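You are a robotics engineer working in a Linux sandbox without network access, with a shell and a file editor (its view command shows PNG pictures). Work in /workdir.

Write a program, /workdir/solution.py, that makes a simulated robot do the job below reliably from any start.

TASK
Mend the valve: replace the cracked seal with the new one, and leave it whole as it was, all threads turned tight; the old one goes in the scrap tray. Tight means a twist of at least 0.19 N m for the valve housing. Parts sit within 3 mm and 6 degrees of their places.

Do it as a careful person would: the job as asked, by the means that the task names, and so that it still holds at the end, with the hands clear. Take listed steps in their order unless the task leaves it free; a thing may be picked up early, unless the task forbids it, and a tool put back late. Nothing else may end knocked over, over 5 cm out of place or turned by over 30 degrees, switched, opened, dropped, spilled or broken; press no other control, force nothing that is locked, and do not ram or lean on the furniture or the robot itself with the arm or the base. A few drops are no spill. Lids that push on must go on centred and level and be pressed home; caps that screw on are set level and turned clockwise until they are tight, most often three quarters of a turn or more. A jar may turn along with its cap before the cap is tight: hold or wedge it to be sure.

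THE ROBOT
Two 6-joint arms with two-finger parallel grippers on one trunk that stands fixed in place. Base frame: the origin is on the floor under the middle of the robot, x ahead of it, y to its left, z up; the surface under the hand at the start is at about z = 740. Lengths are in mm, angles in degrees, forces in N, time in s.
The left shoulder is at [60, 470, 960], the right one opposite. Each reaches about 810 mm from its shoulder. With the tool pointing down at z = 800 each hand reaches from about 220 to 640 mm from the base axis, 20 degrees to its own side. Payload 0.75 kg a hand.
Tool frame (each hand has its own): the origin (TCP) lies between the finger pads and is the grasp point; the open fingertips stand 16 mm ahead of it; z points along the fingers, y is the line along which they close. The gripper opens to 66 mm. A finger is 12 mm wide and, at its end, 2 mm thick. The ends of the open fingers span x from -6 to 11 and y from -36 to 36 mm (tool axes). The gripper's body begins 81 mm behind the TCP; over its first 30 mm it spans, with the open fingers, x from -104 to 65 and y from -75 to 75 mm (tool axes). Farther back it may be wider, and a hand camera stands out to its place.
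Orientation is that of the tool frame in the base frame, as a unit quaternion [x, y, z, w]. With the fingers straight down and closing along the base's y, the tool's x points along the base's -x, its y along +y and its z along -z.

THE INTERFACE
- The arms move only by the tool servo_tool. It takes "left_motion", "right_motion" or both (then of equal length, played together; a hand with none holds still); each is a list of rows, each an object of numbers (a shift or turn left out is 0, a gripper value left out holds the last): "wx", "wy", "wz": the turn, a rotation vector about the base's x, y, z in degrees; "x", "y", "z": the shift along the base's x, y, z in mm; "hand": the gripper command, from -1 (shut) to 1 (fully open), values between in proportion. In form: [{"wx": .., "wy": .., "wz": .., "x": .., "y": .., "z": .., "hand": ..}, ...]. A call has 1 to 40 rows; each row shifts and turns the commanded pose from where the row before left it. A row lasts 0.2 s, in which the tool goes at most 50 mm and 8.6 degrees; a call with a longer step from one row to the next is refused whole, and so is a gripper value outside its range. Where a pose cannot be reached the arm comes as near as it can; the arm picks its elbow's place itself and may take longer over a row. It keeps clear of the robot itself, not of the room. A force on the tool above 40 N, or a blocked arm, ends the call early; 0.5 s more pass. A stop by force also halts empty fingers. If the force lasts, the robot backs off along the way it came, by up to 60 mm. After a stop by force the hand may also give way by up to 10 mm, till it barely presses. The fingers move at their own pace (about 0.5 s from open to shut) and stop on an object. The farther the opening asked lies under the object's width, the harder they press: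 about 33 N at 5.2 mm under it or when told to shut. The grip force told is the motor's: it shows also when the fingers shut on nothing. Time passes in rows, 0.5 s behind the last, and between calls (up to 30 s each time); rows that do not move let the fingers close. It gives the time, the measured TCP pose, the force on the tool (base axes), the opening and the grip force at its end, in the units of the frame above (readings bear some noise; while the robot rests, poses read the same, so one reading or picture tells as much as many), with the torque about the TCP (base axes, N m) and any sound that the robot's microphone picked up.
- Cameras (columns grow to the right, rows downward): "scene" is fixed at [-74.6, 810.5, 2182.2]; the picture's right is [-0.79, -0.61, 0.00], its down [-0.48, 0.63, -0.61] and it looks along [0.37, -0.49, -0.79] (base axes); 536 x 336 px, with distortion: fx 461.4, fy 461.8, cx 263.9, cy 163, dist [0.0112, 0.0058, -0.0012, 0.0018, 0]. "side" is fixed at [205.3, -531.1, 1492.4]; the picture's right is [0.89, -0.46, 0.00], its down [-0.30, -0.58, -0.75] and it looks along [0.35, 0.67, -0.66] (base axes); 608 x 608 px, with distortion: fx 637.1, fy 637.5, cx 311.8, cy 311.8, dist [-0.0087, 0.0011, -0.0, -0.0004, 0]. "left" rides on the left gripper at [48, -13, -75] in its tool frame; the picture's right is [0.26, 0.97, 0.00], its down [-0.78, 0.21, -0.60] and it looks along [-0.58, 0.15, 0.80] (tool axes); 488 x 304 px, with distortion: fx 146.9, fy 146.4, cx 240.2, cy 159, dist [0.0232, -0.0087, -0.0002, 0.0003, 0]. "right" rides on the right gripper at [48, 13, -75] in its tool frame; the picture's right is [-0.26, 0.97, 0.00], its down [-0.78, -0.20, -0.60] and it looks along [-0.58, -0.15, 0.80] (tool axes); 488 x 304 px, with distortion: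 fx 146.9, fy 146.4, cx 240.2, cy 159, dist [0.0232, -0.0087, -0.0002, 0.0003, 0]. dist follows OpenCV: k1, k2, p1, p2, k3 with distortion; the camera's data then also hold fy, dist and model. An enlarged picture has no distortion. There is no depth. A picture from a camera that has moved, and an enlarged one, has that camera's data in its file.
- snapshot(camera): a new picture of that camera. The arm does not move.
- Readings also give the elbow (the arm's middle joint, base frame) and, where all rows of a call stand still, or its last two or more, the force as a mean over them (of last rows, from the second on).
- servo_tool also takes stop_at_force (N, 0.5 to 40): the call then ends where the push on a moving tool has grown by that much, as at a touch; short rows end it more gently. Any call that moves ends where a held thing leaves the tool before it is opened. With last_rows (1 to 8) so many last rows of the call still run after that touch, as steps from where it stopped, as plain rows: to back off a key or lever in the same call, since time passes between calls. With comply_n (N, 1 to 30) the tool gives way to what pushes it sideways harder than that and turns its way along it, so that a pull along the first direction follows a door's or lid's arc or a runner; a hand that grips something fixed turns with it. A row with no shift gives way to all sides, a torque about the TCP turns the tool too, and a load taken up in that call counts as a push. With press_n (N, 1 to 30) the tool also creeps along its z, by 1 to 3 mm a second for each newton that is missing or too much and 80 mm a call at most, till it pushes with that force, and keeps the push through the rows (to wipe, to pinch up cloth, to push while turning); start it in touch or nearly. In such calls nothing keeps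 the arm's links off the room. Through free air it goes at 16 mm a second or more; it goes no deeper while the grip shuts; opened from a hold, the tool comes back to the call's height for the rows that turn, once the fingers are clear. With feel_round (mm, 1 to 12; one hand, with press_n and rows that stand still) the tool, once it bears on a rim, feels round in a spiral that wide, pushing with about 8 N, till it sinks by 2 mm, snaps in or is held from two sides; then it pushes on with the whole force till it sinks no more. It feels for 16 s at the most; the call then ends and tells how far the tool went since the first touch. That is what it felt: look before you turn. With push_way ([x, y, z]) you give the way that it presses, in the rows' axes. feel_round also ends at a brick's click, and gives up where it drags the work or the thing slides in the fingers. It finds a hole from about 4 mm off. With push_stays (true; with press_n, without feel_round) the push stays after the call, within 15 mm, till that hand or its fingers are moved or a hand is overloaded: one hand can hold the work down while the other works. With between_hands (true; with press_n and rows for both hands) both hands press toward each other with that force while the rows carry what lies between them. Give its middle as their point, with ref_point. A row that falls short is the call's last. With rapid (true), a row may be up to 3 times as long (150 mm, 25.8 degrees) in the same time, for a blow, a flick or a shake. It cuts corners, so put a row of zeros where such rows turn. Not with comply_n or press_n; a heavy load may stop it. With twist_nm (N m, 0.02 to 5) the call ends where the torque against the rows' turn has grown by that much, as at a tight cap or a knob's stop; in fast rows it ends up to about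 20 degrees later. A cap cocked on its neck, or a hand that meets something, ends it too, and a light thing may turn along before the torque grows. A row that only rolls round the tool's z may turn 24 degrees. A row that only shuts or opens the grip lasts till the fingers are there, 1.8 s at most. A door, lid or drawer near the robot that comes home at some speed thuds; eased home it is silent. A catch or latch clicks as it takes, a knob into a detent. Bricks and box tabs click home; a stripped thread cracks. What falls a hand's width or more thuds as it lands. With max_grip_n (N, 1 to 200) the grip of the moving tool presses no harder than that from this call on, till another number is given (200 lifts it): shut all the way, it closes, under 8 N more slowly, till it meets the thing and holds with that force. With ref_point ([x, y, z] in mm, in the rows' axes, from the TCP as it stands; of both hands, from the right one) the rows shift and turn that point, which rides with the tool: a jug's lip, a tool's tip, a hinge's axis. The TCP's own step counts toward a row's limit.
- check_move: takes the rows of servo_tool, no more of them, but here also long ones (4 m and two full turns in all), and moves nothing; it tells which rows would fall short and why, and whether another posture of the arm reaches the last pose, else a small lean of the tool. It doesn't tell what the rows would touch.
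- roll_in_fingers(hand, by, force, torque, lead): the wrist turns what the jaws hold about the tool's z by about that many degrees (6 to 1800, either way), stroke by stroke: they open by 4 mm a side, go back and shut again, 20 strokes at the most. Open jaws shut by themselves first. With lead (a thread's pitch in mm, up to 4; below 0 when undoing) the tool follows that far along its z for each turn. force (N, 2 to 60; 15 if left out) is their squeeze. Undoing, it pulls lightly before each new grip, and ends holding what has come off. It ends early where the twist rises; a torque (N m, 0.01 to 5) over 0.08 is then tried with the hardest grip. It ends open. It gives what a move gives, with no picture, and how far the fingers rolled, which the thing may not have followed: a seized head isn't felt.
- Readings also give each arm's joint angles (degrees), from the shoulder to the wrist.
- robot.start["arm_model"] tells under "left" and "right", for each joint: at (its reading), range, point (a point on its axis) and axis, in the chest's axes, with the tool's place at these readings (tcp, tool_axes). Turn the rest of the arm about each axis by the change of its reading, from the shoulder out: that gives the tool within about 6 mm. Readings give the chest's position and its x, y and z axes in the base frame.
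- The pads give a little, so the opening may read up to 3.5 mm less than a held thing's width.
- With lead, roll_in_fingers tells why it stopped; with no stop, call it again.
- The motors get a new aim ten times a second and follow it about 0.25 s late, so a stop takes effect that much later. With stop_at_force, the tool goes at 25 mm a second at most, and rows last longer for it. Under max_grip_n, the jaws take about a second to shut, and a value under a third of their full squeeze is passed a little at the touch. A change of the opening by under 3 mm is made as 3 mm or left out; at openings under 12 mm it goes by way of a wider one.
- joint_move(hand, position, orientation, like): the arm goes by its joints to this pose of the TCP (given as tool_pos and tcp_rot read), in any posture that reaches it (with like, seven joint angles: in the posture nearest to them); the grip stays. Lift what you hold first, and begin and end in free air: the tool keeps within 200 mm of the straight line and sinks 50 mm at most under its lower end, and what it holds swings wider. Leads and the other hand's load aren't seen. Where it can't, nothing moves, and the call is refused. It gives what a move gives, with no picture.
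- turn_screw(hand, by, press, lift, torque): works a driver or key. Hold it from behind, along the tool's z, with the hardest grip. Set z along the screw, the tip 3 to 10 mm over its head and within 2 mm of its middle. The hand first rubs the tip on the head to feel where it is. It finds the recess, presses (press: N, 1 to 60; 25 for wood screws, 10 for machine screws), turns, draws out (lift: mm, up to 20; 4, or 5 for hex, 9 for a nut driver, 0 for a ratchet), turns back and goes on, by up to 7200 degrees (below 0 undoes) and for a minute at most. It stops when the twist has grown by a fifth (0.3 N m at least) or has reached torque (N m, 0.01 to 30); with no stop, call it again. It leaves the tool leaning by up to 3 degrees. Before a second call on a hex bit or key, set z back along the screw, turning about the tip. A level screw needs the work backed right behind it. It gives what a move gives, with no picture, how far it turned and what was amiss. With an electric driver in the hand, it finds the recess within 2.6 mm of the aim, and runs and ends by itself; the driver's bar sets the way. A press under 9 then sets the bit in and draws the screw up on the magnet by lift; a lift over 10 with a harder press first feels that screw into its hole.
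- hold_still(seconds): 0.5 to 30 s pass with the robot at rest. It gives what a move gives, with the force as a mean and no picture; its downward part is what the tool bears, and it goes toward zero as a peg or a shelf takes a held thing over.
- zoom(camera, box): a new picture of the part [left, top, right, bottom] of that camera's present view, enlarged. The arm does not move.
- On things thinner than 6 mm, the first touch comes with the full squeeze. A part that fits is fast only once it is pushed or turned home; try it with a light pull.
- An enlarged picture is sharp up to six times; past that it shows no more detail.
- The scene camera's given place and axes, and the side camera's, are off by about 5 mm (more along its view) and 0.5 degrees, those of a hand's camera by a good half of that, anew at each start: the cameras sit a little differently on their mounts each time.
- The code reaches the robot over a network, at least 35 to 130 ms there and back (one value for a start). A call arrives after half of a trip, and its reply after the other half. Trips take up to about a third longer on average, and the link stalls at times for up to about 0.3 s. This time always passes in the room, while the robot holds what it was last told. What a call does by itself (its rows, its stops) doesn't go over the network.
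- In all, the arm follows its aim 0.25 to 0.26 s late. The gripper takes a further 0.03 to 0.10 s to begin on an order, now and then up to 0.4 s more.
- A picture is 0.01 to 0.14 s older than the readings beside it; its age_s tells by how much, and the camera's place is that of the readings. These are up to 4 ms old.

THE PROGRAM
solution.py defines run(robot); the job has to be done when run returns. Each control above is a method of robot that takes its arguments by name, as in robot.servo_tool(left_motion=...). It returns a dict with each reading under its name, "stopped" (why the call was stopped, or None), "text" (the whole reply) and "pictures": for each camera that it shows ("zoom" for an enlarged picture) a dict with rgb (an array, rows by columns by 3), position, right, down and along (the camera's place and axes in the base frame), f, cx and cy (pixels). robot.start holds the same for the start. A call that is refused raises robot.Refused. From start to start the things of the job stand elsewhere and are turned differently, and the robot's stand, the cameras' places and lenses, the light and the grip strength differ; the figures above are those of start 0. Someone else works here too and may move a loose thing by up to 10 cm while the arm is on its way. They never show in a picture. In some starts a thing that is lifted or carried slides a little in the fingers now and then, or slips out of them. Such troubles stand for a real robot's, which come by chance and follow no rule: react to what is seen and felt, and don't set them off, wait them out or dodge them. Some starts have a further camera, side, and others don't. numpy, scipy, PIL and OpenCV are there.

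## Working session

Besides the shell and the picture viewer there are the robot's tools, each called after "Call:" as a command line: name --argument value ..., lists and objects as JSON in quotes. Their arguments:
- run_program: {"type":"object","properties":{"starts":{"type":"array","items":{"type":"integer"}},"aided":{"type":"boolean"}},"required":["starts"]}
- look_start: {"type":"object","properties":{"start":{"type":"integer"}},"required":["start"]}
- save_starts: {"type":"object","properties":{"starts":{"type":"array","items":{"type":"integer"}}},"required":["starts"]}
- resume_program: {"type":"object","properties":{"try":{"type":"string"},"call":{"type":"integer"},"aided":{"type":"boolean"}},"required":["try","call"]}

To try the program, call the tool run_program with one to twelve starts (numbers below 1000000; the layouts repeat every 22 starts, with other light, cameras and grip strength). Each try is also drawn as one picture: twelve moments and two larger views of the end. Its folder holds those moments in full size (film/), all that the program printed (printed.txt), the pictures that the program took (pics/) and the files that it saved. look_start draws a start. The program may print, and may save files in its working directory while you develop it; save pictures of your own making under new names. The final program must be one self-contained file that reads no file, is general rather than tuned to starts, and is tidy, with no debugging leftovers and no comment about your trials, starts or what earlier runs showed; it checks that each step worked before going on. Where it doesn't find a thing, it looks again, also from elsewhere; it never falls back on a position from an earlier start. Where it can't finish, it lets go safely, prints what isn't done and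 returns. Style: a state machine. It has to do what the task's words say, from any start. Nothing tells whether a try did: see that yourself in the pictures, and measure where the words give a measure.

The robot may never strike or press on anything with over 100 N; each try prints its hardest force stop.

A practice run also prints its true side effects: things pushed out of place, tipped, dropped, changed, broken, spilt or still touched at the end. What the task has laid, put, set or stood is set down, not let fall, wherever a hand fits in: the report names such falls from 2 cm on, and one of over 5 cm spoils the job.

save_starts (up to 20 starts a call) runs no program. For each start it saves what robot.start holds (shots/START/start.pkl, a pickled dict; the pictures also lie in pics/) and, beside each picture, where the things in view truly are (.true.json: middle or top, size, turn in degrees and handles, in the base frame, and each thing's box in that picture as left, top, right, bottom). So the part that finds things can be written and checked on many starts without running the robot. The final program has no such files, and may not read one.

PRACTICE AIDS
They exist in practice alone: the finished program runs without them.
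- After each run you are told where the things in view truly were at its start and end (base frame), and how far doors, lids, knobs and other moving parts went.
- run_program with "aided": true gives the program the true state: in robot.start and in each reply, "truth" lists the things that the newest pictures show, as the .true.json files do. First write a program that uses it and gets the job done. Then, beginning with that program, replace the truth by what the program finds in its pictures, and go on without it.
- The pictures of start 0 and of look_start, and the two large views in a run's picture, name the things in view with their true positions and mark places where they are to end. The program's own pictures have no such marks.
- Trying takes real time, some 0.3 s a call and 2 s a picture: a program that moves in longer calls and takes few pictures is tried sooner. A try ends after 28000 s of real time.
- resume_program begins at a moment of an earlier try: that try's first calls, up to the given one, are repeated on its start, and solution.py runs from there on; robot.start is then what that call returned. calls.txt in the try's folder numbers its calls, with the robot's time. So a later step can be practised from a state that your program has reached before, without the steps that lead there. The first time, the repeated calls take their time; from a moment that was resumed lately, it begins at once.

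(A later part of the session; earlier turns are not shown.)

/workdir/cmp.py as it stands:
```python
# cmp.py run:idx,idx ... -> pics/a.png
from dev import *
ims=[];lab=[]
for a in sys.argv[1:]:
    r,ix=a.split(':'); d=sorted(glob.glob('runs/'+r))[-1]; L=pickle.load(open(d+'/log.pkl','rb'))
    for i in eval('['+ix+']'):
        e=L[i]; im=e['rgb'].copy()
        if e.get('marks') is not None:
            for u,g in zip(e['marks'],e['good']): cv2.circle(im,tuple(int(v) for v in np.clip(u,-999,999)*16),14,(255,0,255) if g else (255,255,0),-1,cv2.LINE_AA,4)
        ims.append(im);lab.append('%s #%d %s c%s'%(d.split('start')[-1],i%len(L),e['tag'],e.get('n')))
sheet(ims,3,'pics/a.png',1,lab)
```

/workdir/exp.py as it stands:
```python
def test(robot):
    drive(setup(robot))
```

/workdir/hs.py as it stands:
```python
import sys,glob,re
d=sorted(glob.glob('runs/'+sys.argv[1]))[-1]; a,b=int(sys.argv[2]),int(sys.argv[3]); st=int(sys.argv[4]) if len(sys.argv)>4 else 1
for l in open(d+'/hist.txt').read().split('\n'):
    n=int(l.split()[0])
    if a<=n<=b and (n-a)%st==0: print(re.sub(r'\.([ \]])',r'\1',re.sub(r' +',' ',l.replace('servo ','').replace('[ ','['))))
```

```bash
cd /workdir && for x in "0 132" "0 206" "7 136" "8 442" "11 421" "2 294"; do set -- $x; echo "-- $1"; grep -v '^  File\|^    \|==' runs/072_start$1/full.txt | grep -B2 -A3 "TROUBLE.*call $2 " | cut -c1-120; done; python3 hs.py 072_start2 288 296
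```

```text
-- 0
   #25 l float 0.50 n135 [ 4.1  1.5 -4.6  1.3 -5.1] err [11.   6.3 -4.7] tilt 5.3/0
   surprise 208 False
TROUBLE park call 132 the float is not where it was ['set_down', 'confirm']
   #26 l float 0.56 n84 [ 1.1  0.   1.1 -0.8  0.4] err [9.1 5.3 1.1] tilt 0.9/0
   #27 l piston 0.85 n258 [ 1.4  0.7  0.1  0.4 -1.4] err [4.6 2.5 1.1] tilt 1.0/1
   close collar at [0.5 0.2 6. ] -> [0.6 0.4 5.9] w 32.9 F [ 2.1 -4.  -0.9] [ 3.7 -4.7 -0.1]
-- 0
   #35 l stand 0.75 n206 [-0.9  1.4 -0.1  2.8  2.4] err [2.7 1.5 0.4] tilt 3.7/0
   surprise 123 False
TROUBLE start_seal call 206 the stand is not where it was ['approach', 'confirm']
   #36 l stand 0.69 n155 [-0.3  0.4  0.6  4.2  1.6] err [3.  0.1 1.1] tilt 4.5/0
   surprise 109 False
   #37 l stand 0.83 n171 [ 0.1 -1.1 -0.4 -0.2 -0. ] err [ 3.1 -0.4  0.1] tilt 0.2/0
-- 7
   #23 l float 0.50 n135 [ 3.5  0.4 -4.9  0.7 -4.4] err [ 8.8  0.8 -5. ] tilt 4.4/0
   surprise 160 False
TROUBLE park call 136 the float is not where it was ['set_down', 'confirm']
   #24 l float 0.55 n85 [ 0.6 -0.9  0.1 -0.6  0.8] err [ 7.1 -0.2  0.1] tilt 1.0/0
   #25 l piston 0.91 n270 [ 1.3  1.4 -0.3  0.9 -1.1] err [ 7.8 -1.9  0.2] tilt 0.8/1
   close collar at [-1.   0.7  6.5] -> [-1.3  0.7  6.6] w 32.8 F [-2.8  4.6 -3.4] [ 0.2  1.1 -0.1]
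-- 8
   #56 l lid 0.40 n127 [ 0.2  0.5  0.3  0.  -0.4] err [-1.8  2.7  0.9] tilt 0.4/0
   #57 l lid 0.40 n116 [ 0.2  0.4  0.3 -0.  -0.5] err [-1.8  2.7  0.9] tilt 0.5/0
TROUBLE fit_lid call 442 the lid is not in the hand as it should be ['bring_over', 'measure']
   #58 l lid 0.39 n124 [ 0.6  0.2  0.1  0.  -0.4] err [-1.3  2.8  0.4] tilt 0.4/0
   #59 l lid 0.41 n118 [ 0.6  0.2  0.  -0.  -0.5] err [-1.2  2.8  0.4] tilt 0.5/0
TROUBLE fit_lid call 448 the lid is not in the hand as it should be ['bring_over', 'measure']
-- 11
   gauge float True 37.9 err [-12.    2.6  -0.1] tilt 0.0/0
   #52 l lid 0.00 n0 [ 0.  0.  0. -0.  0.] err [44.6 70.4 -0. ] tilt 0.0/0
TROUBLE fit_lid call 421 the lid is not where it was ['fetch', 'pick', 'approach']
   #53 l lid 0.65 n90 [-46.7 -57.7  -1.4   0.7  -2.9] err [-2.4 13.  -1.5] tilt 2.5/0
   #54 l lid 0.62 n166 [ 1.9  1.5  0.7  0.1 -0. ] err [-0.5 15.2  0.7] tilt 0.1/0
   #55 l lid 0.62 n209 [ 0.3 -0.3  0.1 -0.1 -0. ] err [-0.2 14.9  0.1] tilt 0.1/0
-- 2
   close collar at [-0.3 -1.2  5.5] -> [ 0.2 -1.   5.7] w 32.1 F [ 0.6  0.8 -0.9] [-4.9 -1.5 -0.4]
   ! call 294 servo_tool ['heard: thud'] stopped in row 22 (left hand): the held thing left the tool; the commanded pose
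TROUBLE thread_collar call 294 the collar has slipped out of the left hand ['bring_over', 'go', 'straight']
   #38 l collar 0.92 n132 [  11.7   32.7 -282.7    0.9    0.1] err [ 3.5  0.2 -1.4] tilt 0.2/0
   #39 l collar 0.92 n245 [-0.8  0.4 -0.4  0.1  0.6] err [ 3.2  0.8 -0.4] tilt 0.6/0
   #40 l collar 0.91 n322 [-0.5  0.1  0.2  0.1  0.2] err [3.  0.8 0.2] tilt 0.3/0
289 t567.0 [475.9 639.4 27.3] F[-6 -2 -1] w65.9 | [334.2 133.3 162.7] F[0 1 -3] w29.7
290 t569.0 [476 638 21] F[1 1 -1] w65.9 | [334.2 133.3 162.9] F[0 1 -1] w29.7
291 t571.4 [476.4 638.2 21.2] F[-5 -2 -0] w32.1 | [334.4 133.5 163.1] F[1 0 -3] w29.7
292 t574.0 [476.7 638.2 44.7] F[0 -0 -2] w32.1 | [334.4 133.5 163.3] F[-0 0 -1] w29.7
293 t581.3 [476.8 639 302.6] F[-6 -3 -6] w32.1 | [334.5 133.7 163.8] F[1 0 -1] w29.7
294 t586.7 [424.7 319.6 302.3] F[2 -1 2] w0.0 | [334.2 133.5 164.4] F[-1 -0 2] w29.7
295 t588.1 [424.7 319.7 302.2] F[1 -0 1] w30.0 | [334.3 133.7 164 ] F[-2 -3 -0] w29.7
296 t590.1 [424.2 319.6 319.1] F[-0 -1 -2] w30.0 | [334.4 133.7 164 ] F[-0 -2 -0] w29.7
```

```bash
cd /workdir && python3 cmp.py '072_start0:25,35,36' '072_start7:23' '072_start8:56' '072_start6:13'
```

```text
(no output)
```

View /workdir/pics/a.png

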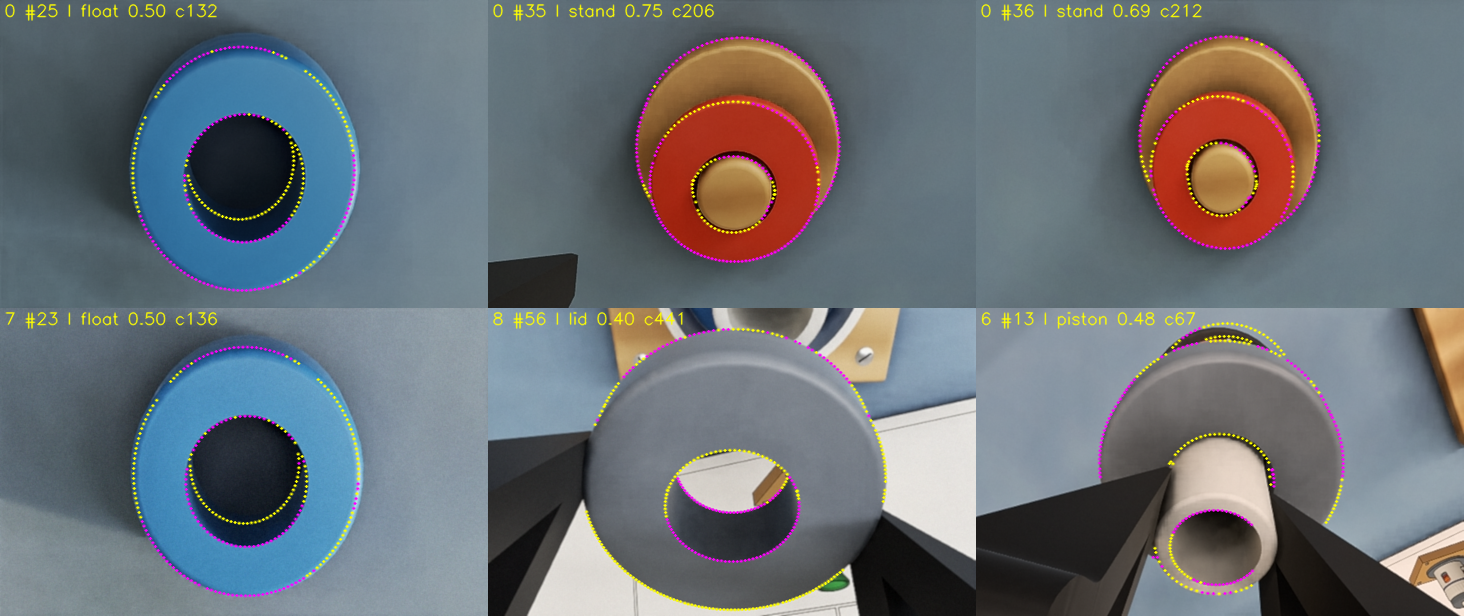

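```bash
cd /workdir && ls && wc -l p*.py xlib.py exp.py && cat p1_geometry.py p2_vision.py
```

```text
an1.py
an10.py
an11.py
an12.py
an13.py
an14.py
an15.py
an16.py
an17.py
an18.py
an19.py
an2.py
an20.py
an3.py
an4.py
an5.py
an6.py
an7.py
an8.py
an9.py
ba.py
cmp.py
dev.py
exp.py
hs.py
items3.pkl
items4.pkl
kin.py
mk.sh
old
p1_geometry.py
p2_vision.py
p3_things.py
p4_arm.py
p5_hands.py
p7_job.py
pics
runs
shots
show_starts.py
showlog.py
solution.py
start0
vis.py
xlib.py
   85 p1_geometry.py
  300 p2_vision.py
  160 p3_things.py
  301 p4_arm.py
  263 p5_hands.py
  411 p7_job.py
  100 xlib.py
    2 exp.py
 1622 total
import cv2
import numpy as np
from scipy.linalg import block_diag
from scipy.spatial import ConvexHull
from scipy.spatial.transform import Rotation


# ---------------------------------------------------------------- geometry

UP = np.array([0.0, 0.0, 1.0])


def turn(vector):
    return Rotation.from_rotvec(np.asarray(vector, float), degrees=True).as_matrix()


def turn_of(matrix):
    return Rotation.from_matrix(matrix).as_rotvec(degrees=True)


def pose(place=(0, 0, 0), axes=None):
    T = np.eye(4)
    T[:3, 3] = place
    if axes is not None:
        T[:3, :3] = axes
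    return T


def inv(T):
    return pose(-T[:3, :3].T @ T[:3, 3], T[:3, :3].T)


def apply(T, points):
    return np.asarray(points, float) @ T[:3, :3].T + T[:3, 3]


def unit(v):
    v = np.asarray(v, float)
    return v / np.maximum(np.linalg.norm(v, axis=-1, keepdims=True), 1e-12)


def gap(A, B):
    """The shift and turn (outer axes) that take pose B to pose A."""
    return np.r_[A[:3, 3] - B[:3, 3], turn_of(A[:3, :3] @ B[:3, :3].T)]


def nudged(T, x):
    """The pose shifted by x[:3] and turned by x[3:] about its own origin."""
    return pose(T[:3, 3] + x[:3], turn(x[3:]) @ T[:3, :3])


def raised(T, dz):
    return pose(T[:3, 3] + dz * UP, T[:3, :3])


def along(T, distance):
    return T @ pose(distance * UP)


def tilt(T):
    return np.degrees(np.arccos(np.clip(T[2, 2], -1, 1)))


def upright(T):
    """The turn vector that stands the pose's z axis straight up."""
    return unit(np.cross(T[:3, 2], UP)) * tilt(T)


def bearing(v):
    return np.degrees(np.arctan2(v[1], v[0]))


def heading(angle):
    return np.array([np.cos(np.radians(angle)), np.sin(np.radians(angle)), 0.0])


def hand_axes(yaw, lean=0.0):
    """Fingers down, camera looking along the bearing yaw, fingertips leaning that way by lean."""
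    return turn([0, 0, yaw]) @ turn([0, -lean, 0]) @ np.diag([-1.0, 1.0, -1.0])


def yaw_of(T):
    return bearing(T[:3, 1]) - 90 + 360 * (bearing(T[:3, 1]) < -90)


# ---------------------------------------------------------------- shapes

COLOURS = dict(table=(105, 130, 152), wood=(200, 155, 88), grey=(118, 120, 124), white=(215, 212, 206),
               green=(45, 150, 58), blue=(35, 100, 190), orange=(225, 110, 30), red=(210, 55, 35),
               black=(35, 35, 36), yellow=(225, 175, 30))


def log_colour(name, light=1.0):
    return np.log(light * np.array(COLOURS[name]) + 10)


def rounded(corners):
    """An outline of (radius, height[, rounding]) corners as a polygon."""
    at = np.array([c[:2] for c in corners], float)
    points = []
    for i, corner in enumerate(corners):
        size = corner[2] if len(corner) > 2 else 0
        before, after = unit(at[i - 1] - at[i]), unit(at[(i + 1) % len(at)] - at[i])
        for t in (0, 1 / 3, 2 / 3, 1) if size > 0 else (0,):
            bow = ((1 - t) ** 2 * before + t ** 2 * after) / ((1 - t) ** 2 + t ** 2 + 2 ** 0.5 * t * (1 - t))
            points.append(at[i] + max(size, 0) * bow)
    return np.array(points)


class Turned:
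    """A solid turned about its z axis; its outline runs anticlockwise in the (radius, height) plane."""

    def __init__(self, colour, corners, light=1.0):
        self.colour = log_colour(colour, light)
        self.a = rounded(corners)
        self.ab = np.roll(self.a, -1, 0) - self.a
        self.n = unit(self.ab)[:, ::-1] * [1, -1]
        self.n_before = np.roll(self.n, 1, 0)
        bend = self.n_before[:, 0] * self.n[:, 1] - self.n_before[:, 1] * self.n[:, 0]
        self.ridges = np.flatnonzero((bend > 1e-6) & (self.a[:, 0] > 0.1))
        self.middle = (self.a[:, 1].min() + self.a[:, 1].max()) / 2 * UP
        self.size = np.hypot(self.a[:, 0], self.a[:, 1] - self.middle[2]).max()

    def contour(self, eye, step):
        """Points, tangents and outward directions of the silhouette seen from eye."""
        found = []
        for i in self.ridges:
            r, z = self.a[i]
            angle = np.linspace(0, 2 * np.pi, int(max(16, 2 * np.pi * r / step)), endpoint=False)
            out = np.stack([np.cos(angle), np.sin(angle), 0 * angle], 1)
            p = r * out + z * UP
            n1, n2 = (n[0] * out + n[1] * UP for n in (self.n_before[i], self.n[i]))
            k = ((eye - p) * n1).sum(1) * ((eye - p) * n2).sum(1) < 0
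            found.append((p[k], np.cross(UP, out[k]), (n1 + n2)[k]))
        rho, phi = max(np.hypot(*eye[:2]), 1e-6), np.arctan2(eye[1], eye[0])
        for a, ab, n in zip(self.a, self.ab, self.n):
            length = np.linalg.norm(ab)
            if n[0] < 0.1 or length < 3:
                continue
            cos = (a[0] - n[1] * (eye[2] - a[1]) / n[0]) / rho
            if abs(cos) > 0.97:
                continue
            count = int(length * np.sqrt(1 - cos ** 2) * rho / np.linalg.norm(eye - a[1] * UP) / step) + 1
            u = (np.arange(count)[:, None] + 0.5) / count
            for angle in (phi + np.arccos(cos), phi - np.arccos(cos)):
                plane = np.array([[np.cos(angle), np.sin(angle), 0], UP])
                found.append(((a + u * ab) @ plane, 0 * u + ab @ plane / length, 0 * u + n @ plane))
        return map(np.vstack, zip(*found))

    def hit(self, eye, rays):
        """How far each unit ray goes till it meets the solid."""
        far = np.full(len(rays), np.inf)
        near = (self.middle - eye) @ (self.middle - eye) - (rays @ (self.middle - eye)) ** 2 < self.size ** 2
        d = rays[near]
        nr, nz = self.n.T
        k, dz = (self.n * self.a).sum(1) - nz * eye[2], d[:, 2:] * nz
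        A = nr ** 2 * (d[:, :2] ** 2).sum(1)[:, None] - dz ** 2
        B = nr ** 2 * (d[:, :2] @ eye[:2])[:, None] + k * dz
        C = nr ** 2 * (eye[:2] @ eye[:2]) - k ** 2
        with np.errstate(all="ignore"):
            root = np.sqrt(np.where(np.abs(nr) < 1e-6, 0, B * B - A * C))
            for t in ((-B - root) / A, (-B + root) / A):
                r = np.hypot(eye[0] + t * d[:, :1], eye[1] + t * d[:, 1:2]) - self.a[:, 0]
                z = eye[2] + t * d[:, 2:] - self.a[:, 1]
                u = (r * self.ab[:, 0] + z * self.ab[:, 1]) / (self.ab ** 2).sum(1)
                on = (t > 0) & (u >= 0) & (u <= 1) & (np.abs(r * nr + z * nz) < 0.01)
                far[near] = np.minimum(far[near], np.where(on, t, np.inf).min(1, initial=np.inf))
        return far


class Block:
    """The convex solid round some points."""

    def __init__(self, colour, points):
        self.colour = log_colour(colour)
        self.points = np.asarray(points, float)
        hull = ConvexHull(self.points)
        self.middle = self.points.mean(0)
        self.planes = np.unique(hull.equations.round(6), axis=0)
        face, side = np.nonzero(hull.neighbors > np.arange(len(hull.neighbors))[:, None])
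        self.ends = self.points[np.stack([hull.simplices[face, (side + i) % 3] for i in (1, 2)])]
        self.faces = hull.equations[np.stack([face, hull.neighbors[face, side]])]

    def contour(self, eye, step):
        facing = self.faces @ np.r_[eye, 1]
        found = [np.zeros((3, 0, 3))]
        for i in np.flatnonzero(facing[0] * facing[1] < 0):
            a, b = self.ends[:, i]
            count = int(np.linalg.norm(np.cross(b - a, unit(eye - a))) / step)
            u = (np.arange(count)[:, None] + 0.5) / max(count, 1)
            found.append((a + u * (b - a), 0 * u + unit(b - a), 0 * u + self.faces[:, i, :3].sum(0)))
        return map(np.vstack, zip(*found))

    def hit(self, eye, rays):
        rate = rays @ self.planes[:, :3].T
        with np.errstate(all="ignore"):
            t = -(self.planes @ np.r_[eye, 1]) / rate
        first, last = np.where(rate < 0, t, 0).max(1), np.where(rate > 0, t, np.inf).min(1)
        return np.where((first < last) & (first > 0), first, np.inf)


def slab(colour, half_x, half_y, corner, corners):
    """A box with rounded upright edges; corners give its side as (inset, height[, rounding])."""
    side = rounded([(-9, corners[0][1])] + [(-c[0],) + tuple(c[1:]) for c in corners] + [(-9, corners[-1][1])])
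    return Block(colour, [[sx * (half_x - corner + (corner + r) * np.cos(a)),
                           sy * (half_y - corner + (corner + r) * np.sin(a)), z]
                          for r, z in side[1:-1] for sx in (1, -1) for sy in (1, -1)
                          for a in np.radians([0, 30, 60, 90])])


# ---------------------------------------------------------------- fitting shapes to pictures

class View:
    """A picture with its lens, the camera's pose as read, and a mask of what the fingers hide."""

    def __init__(self, picture):
        self.rgb = picture["rgb"]
        self.f = np.array([picture["f"], picture.get("fy", picture["f"])], float)
        self.c = np.array([picture["cx"], picture["cy"]], float)
        self.dist = np.array(picture.get("dist", np.zeros(5)), float)
        axes = np.stack([picture["right"], picture["down"], picture["along"]], 1)
        self.read = pose(picture["position"], Rotation.from_matrix(axes).as_matrix())
        self.camera = self.read
        self.soft = cv2.GaussianBlur(self.rgb.astype(np.float32), (0, 0), 0.6)
        self.hidden = np.zeros(self.rgb.shape[:2], np.uint8)

    def project(self, points):
        """Pixels of points given in the camera's frame."""
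        xy = points[..., :2] / np.maximum(points[..., 2:], 1e-3)
        x, y, r2 = xy[..., :1], xy[..., 1:], np.minimum((xy ** 2).sum(-1, keepdims=True), 4)
        k1, k2, p1, p2 = self.dist[:4]
        skew = np.concatenate([2 * p1 * x * y + p2 * (r2 + 2 * x * x), p1 * (r2 + 2 * y * y) + 2 * p2 * x * y], -1)
        return (xy * (1 + k1 * r2 + k2 * r2 * r2) + skew) * self.f + self.c

    def rays(self, uv):
        d = np.concatenate([(uv - self.c) / self.f, np.ones(uv.shape[:-1] + (1,))], -1)
        for _ in range(4 if self.dist.any() else 0):
            d[..., :2] += (uv - self.project(d)) / self.f
        return unit(d)

    def free(self, uv):
        h, w = self.hidden.shape
        u, v = np.moveaxis(np.round(np.clip(uv, -9, 9999)).astype(int), -1, 0)
        inside = (u >= 2) & (u < w - 2) & (v >= 2) & (v < h - 2)
        return inside & (self.hidden[np.clip(v, 0, h - 1), np.clip(u, 0, w - 1)] == 0)

    def sample(self, uv):
        uv = uv.astype(np.float32)
        return cv2.remap(self.soft, uv[..., 0], uv[..., 1], cv2.INTER_LINEAR, borderMode=cv2.BORDER_REPLICATE)

    def hide(self, scene, margin):
        """Masks convex solids (shape, pose in the camera's frame), widened by margin radians."""
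        mask = np.zeros_like(self.hidden)
        for shape, T in scene:
            uv = np.clip(self.project(apply(T, shape.points)), -2e4, 2e4)
            cv2.fillConvexPoly(mask, cv2.convexHull(np.round(uv).astype(np.int32)), 1)
        size = 2 * int(margin * self.f[0] + 0.5) + 1
        self.hidden |= cv2.dilate(mask, cv2.getStructuringElement(cv2.MORPH_ELLIPSE, (size, size)))


def cast(scene, rays):
    """Which of the scene's (shape, pose) each ray meets first (-1: none), and how far off."""
    far = np.stack([np.full(len(rays), 1e9)] + [s.hit(inv(T)[:3, 3], rays @ T[:3, :3]) for s, T in scene])
    return far.argmin(0) - 1, far.min(0)


def outline(view, scene, count):
    """Visible edges of the scene's first count shapes: points, pixels, normals, colour steps, owners."""
    found = []
    for i, (shape, T) in enumerate(scene[:count]):
        eye = inv(T)[:3, 3]
        p, along, out = shape.contour(eye, 4 * np.linalg.norm(eye - shape.middle) / view.f[0])
        p, along, out = apply(T, p), along @ T[:3, :3].T, out @ T[:3, :3].T
        away = unit(np.cross(along, p))
        away *= np.sign((away * out).sum(1))[:, None]
        uv = view.project(p)
        n = unit(view.project(p + 0.05 * along) - uv)[:, ::-1] * [1, -1]
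        n *= np.sign((n * (view.project(p + 0.05 * away) - uv)).sum(1))[:, None]
        k = (p[:, 2] > 10) & view.free(uv - 2 * n) & view.free(uv + 2 * n)
        found.append((p[k], uv[k], n[k], np.full(k.sum(), i)))
    p, uv, n, owner = map(np.concatenate, zip(*found))
    probes = uv[:, None] + np.array([-2.2, -0.7, 1.0, 2.5])[:, None] * n[:, None]
    who, far = (a.reshape(-1, 4) for a in cast(scene, view.rays(probes.reshape(-1, 2))))
    colour = np.array([shape.colour for shape, _ in scene] + [log_colour("table")])[who]
    changes = np.diff(colour, axis=1).any(-1)
    behind = far - np.linalg.norm(p, axis=1)[:, None]
    k = (who[:, 1] == owner) & (np.abs(behind[:, 1]) < 10) & (behind[:, 2] > -6) & (changes == [0, 1, 0]).all(1)
    return p[k], uv[k], n[k], (colour[:, 2] - colour[:, 1])[k], owner[k]


def unshaded(step):
    return step - 0.6 * step.mean(-1, keepdims=True)


def find_edges(view, uv, n, step, reach):
    """How far along each normal the edge with the expected colour step lies, and whether there is one."""
    t = np.arange(-reach - 3, reach + 3.01, 0.5)
    at = uv[:, None] + t[:, None] * n[:, None]
    line = view.sample(at)
    logs, want, t = np.log(line + 10), unshaded(step), t[6:-6]
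    seen = unshaded(logs[:, 9:-3] - logs[:, 3:-9])
    size = np.linalg.norm(want, axis=1, keepdims=True)
    along = (seen * want[:, None]).sum(-1) / size
    across = np.sqrt(np.maximum((seen ** 2).sum(-1) - along ** 2, 0))
    score = view.free(at[:, 6:-6]) * (along - 0.4 * across) / size
    best, rows = (score * (1 - 0.35 * (t / reach) ** 2)).argmax(1), np.arange(len(uv))
    there = (score[rows, best] > 0.2) & (best > 0) & (best < len(t) - 1)
    window = line[rows[:, None], best[:, None] + np.arange(1, 12)]
    slope = (np.diff(window, axis=1) * (window[:, 8] - window[:, 2])[:, None]).sum(-1)
    slope = np.maximum(slope - 0.35 * np.maximum(slope.max(1, keepdims=True), 0), 0)
    return t[best] + slope @ np.arange(-2.25, 2.3, 0.5) / (slope.sum(1) + 1e-9), there


def pixel_rates(view, p, n, pivot):
    """How edges move along their normals as the body shifts and turns about pivot."""
    g = np.concatenate([n * view.f, -(n * view.f * p[:, :2] / p[:, 2:]).sum(1, keepdims=True)], 1) / p[:, 2:]
    return np.concatenate([g, np.radians(np.cross(p - pivot, g))], 1)


class Fit:
    """The pose in the camera's frame at which a body's edges lie on those of the picture.

    body is a list of (shape, pose in the body), others one of (shape, pose in the camera's frame);
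    spread gives how far the guess may be off, along and about the body's own axes.
    """

    def __init__(self, view, body, guess, spread, others=()):
        axes = np.kron(np.eye(2), guess[:3, :3])
        prior = axes @ np.diag(1 / np.asarray(spread, float) ** 2) @ axes.T
        self.T, self.info, self.share, self.count = guess, prior, 0.0, 0
        widest = np.clip(1.3 * max(spread[:3]) * view.f[0] / np.linalg.norm(guess[:3, 3]), 10, 40)
        for reach in np.round(np.geomspace(widest, 3, int(2.3 * np.log(widest / 3)) + 2)):
            scene = [(shape, self.T @ place) for shape, place in body] + list(others)
            p, uv, n, step, owner = outline(view, scene, len(body))
            if len(p) < 8:
                self.share, self.count = 0.0, 0
                break
            t, there = find_edges(view, uv, n, step, reach)
            J, x, dx = pixel_rates(view, p, n, self.T[:3, 3]), gap(self.T, guess), np.zeros(6)
            for limit in np.geomspace(1.2 * reach, max(reach / 3, 1.0), 6):
                w = there * np.maximum(1 - ((t - J @ dx) / limit) ** 2, 0) ** 2 / (limit / 2) ** 2
                self.info = (J.T * w) @ J + prior
                dx = np.linalg.solve(self.info, (J.T * w) @ t - prior @ x)
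            self.T = nudged(self.T, dx)
            self.good, self.owner = there & (np.abs(t - J @ dx) < 1.2), owner
            self.share, self.count = self.good.mean(), self.good.sum()
            self.marks = uv + n * (J @ dx)[:, None]

    @property
    def sound(self):
        return self.share > 0.42 and self.count >= 30


def best_fit(view, body, guess, spread, others=()):
    """The fit from the guess; where that is poor, the best of those from a ring round it."""
    best = Fit(view, body, guess, spread, others)
    for angle in range(0, 360, 45) if spread[0] >= 8 else ():
        if best.share > 0.75 and best.count > 40:
            break
        fit = Fit(view, body, pose(spread[0] * heading(angle)) @ guess, spread, others)
        best = max(best, fit, key=lambda f: f.share * f.count)
    return best


# The least and the most hue, saturation and brightness (as a share of the picture's) of each colour.
TINTS = dict(red=((-15, 0.5, 0.3), (19, 1, 9)), orange=((19, 0.66, 0.5), (42, 1, 9)),
             yellow=((33, 0.6, 0.4), (58, 1, 9)), green=((95, 0.3, 0.2), (160, 1, 9)),
             blue=((190, 0.45, 0.4), (235, 1, 9)), black=((-60, 0, 0), (300, 1, 0.55)),
             grey=((-60, 0, 0.5), (300, 0.1, 1.1)), white=((-60, 0, 1), (100, 0.2, 9)))


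def patches(view, colour, height):
    """The middles and widths of the picture's patches of this colour, taken to lie at this height."""
    hsv = cv2.cvtColor(view.soft, cv2.COLOR_RGB2HSV)
    hsv[..., 0] = (hsv[..., 0] + 60) % 360 - 60
    hsv[..., 2] /= np.percentile(hsv[view.hidden == 0, 2], 60)
    mask = cv2.inRange(hsv, *TINTS[colour]) * (1 - view.hidden)
    mask = cv2.morphologyEx(cv2.morphologyEx(mask, cv2.MORPH_CLOSE, np.ones((3, 3))), cv2.MORPH_OPEN, np.ones((2, 2)))
    eye = view.camera[:3, 3]
    for border in cv2.findContours(mask, cv2.RETR_EXTERNAL, cv2.CHAIN_APPROX_NONE)[0]:
        rays = view.rays(border[:, 0].astype(float)) @ view.camera[:3, :3].T
        if len(rays) >= 16 and rays[:, 2].max() < -0.2:
            points = eye + rays * (height - eye[2]) / rays[:, 2:]
            middle, sides, _ = cv2.minAreaRect(points[:, :2].astype(np.float32))
            yield np.r_[middle, height], np.sqrt(np.prod(sides))
```

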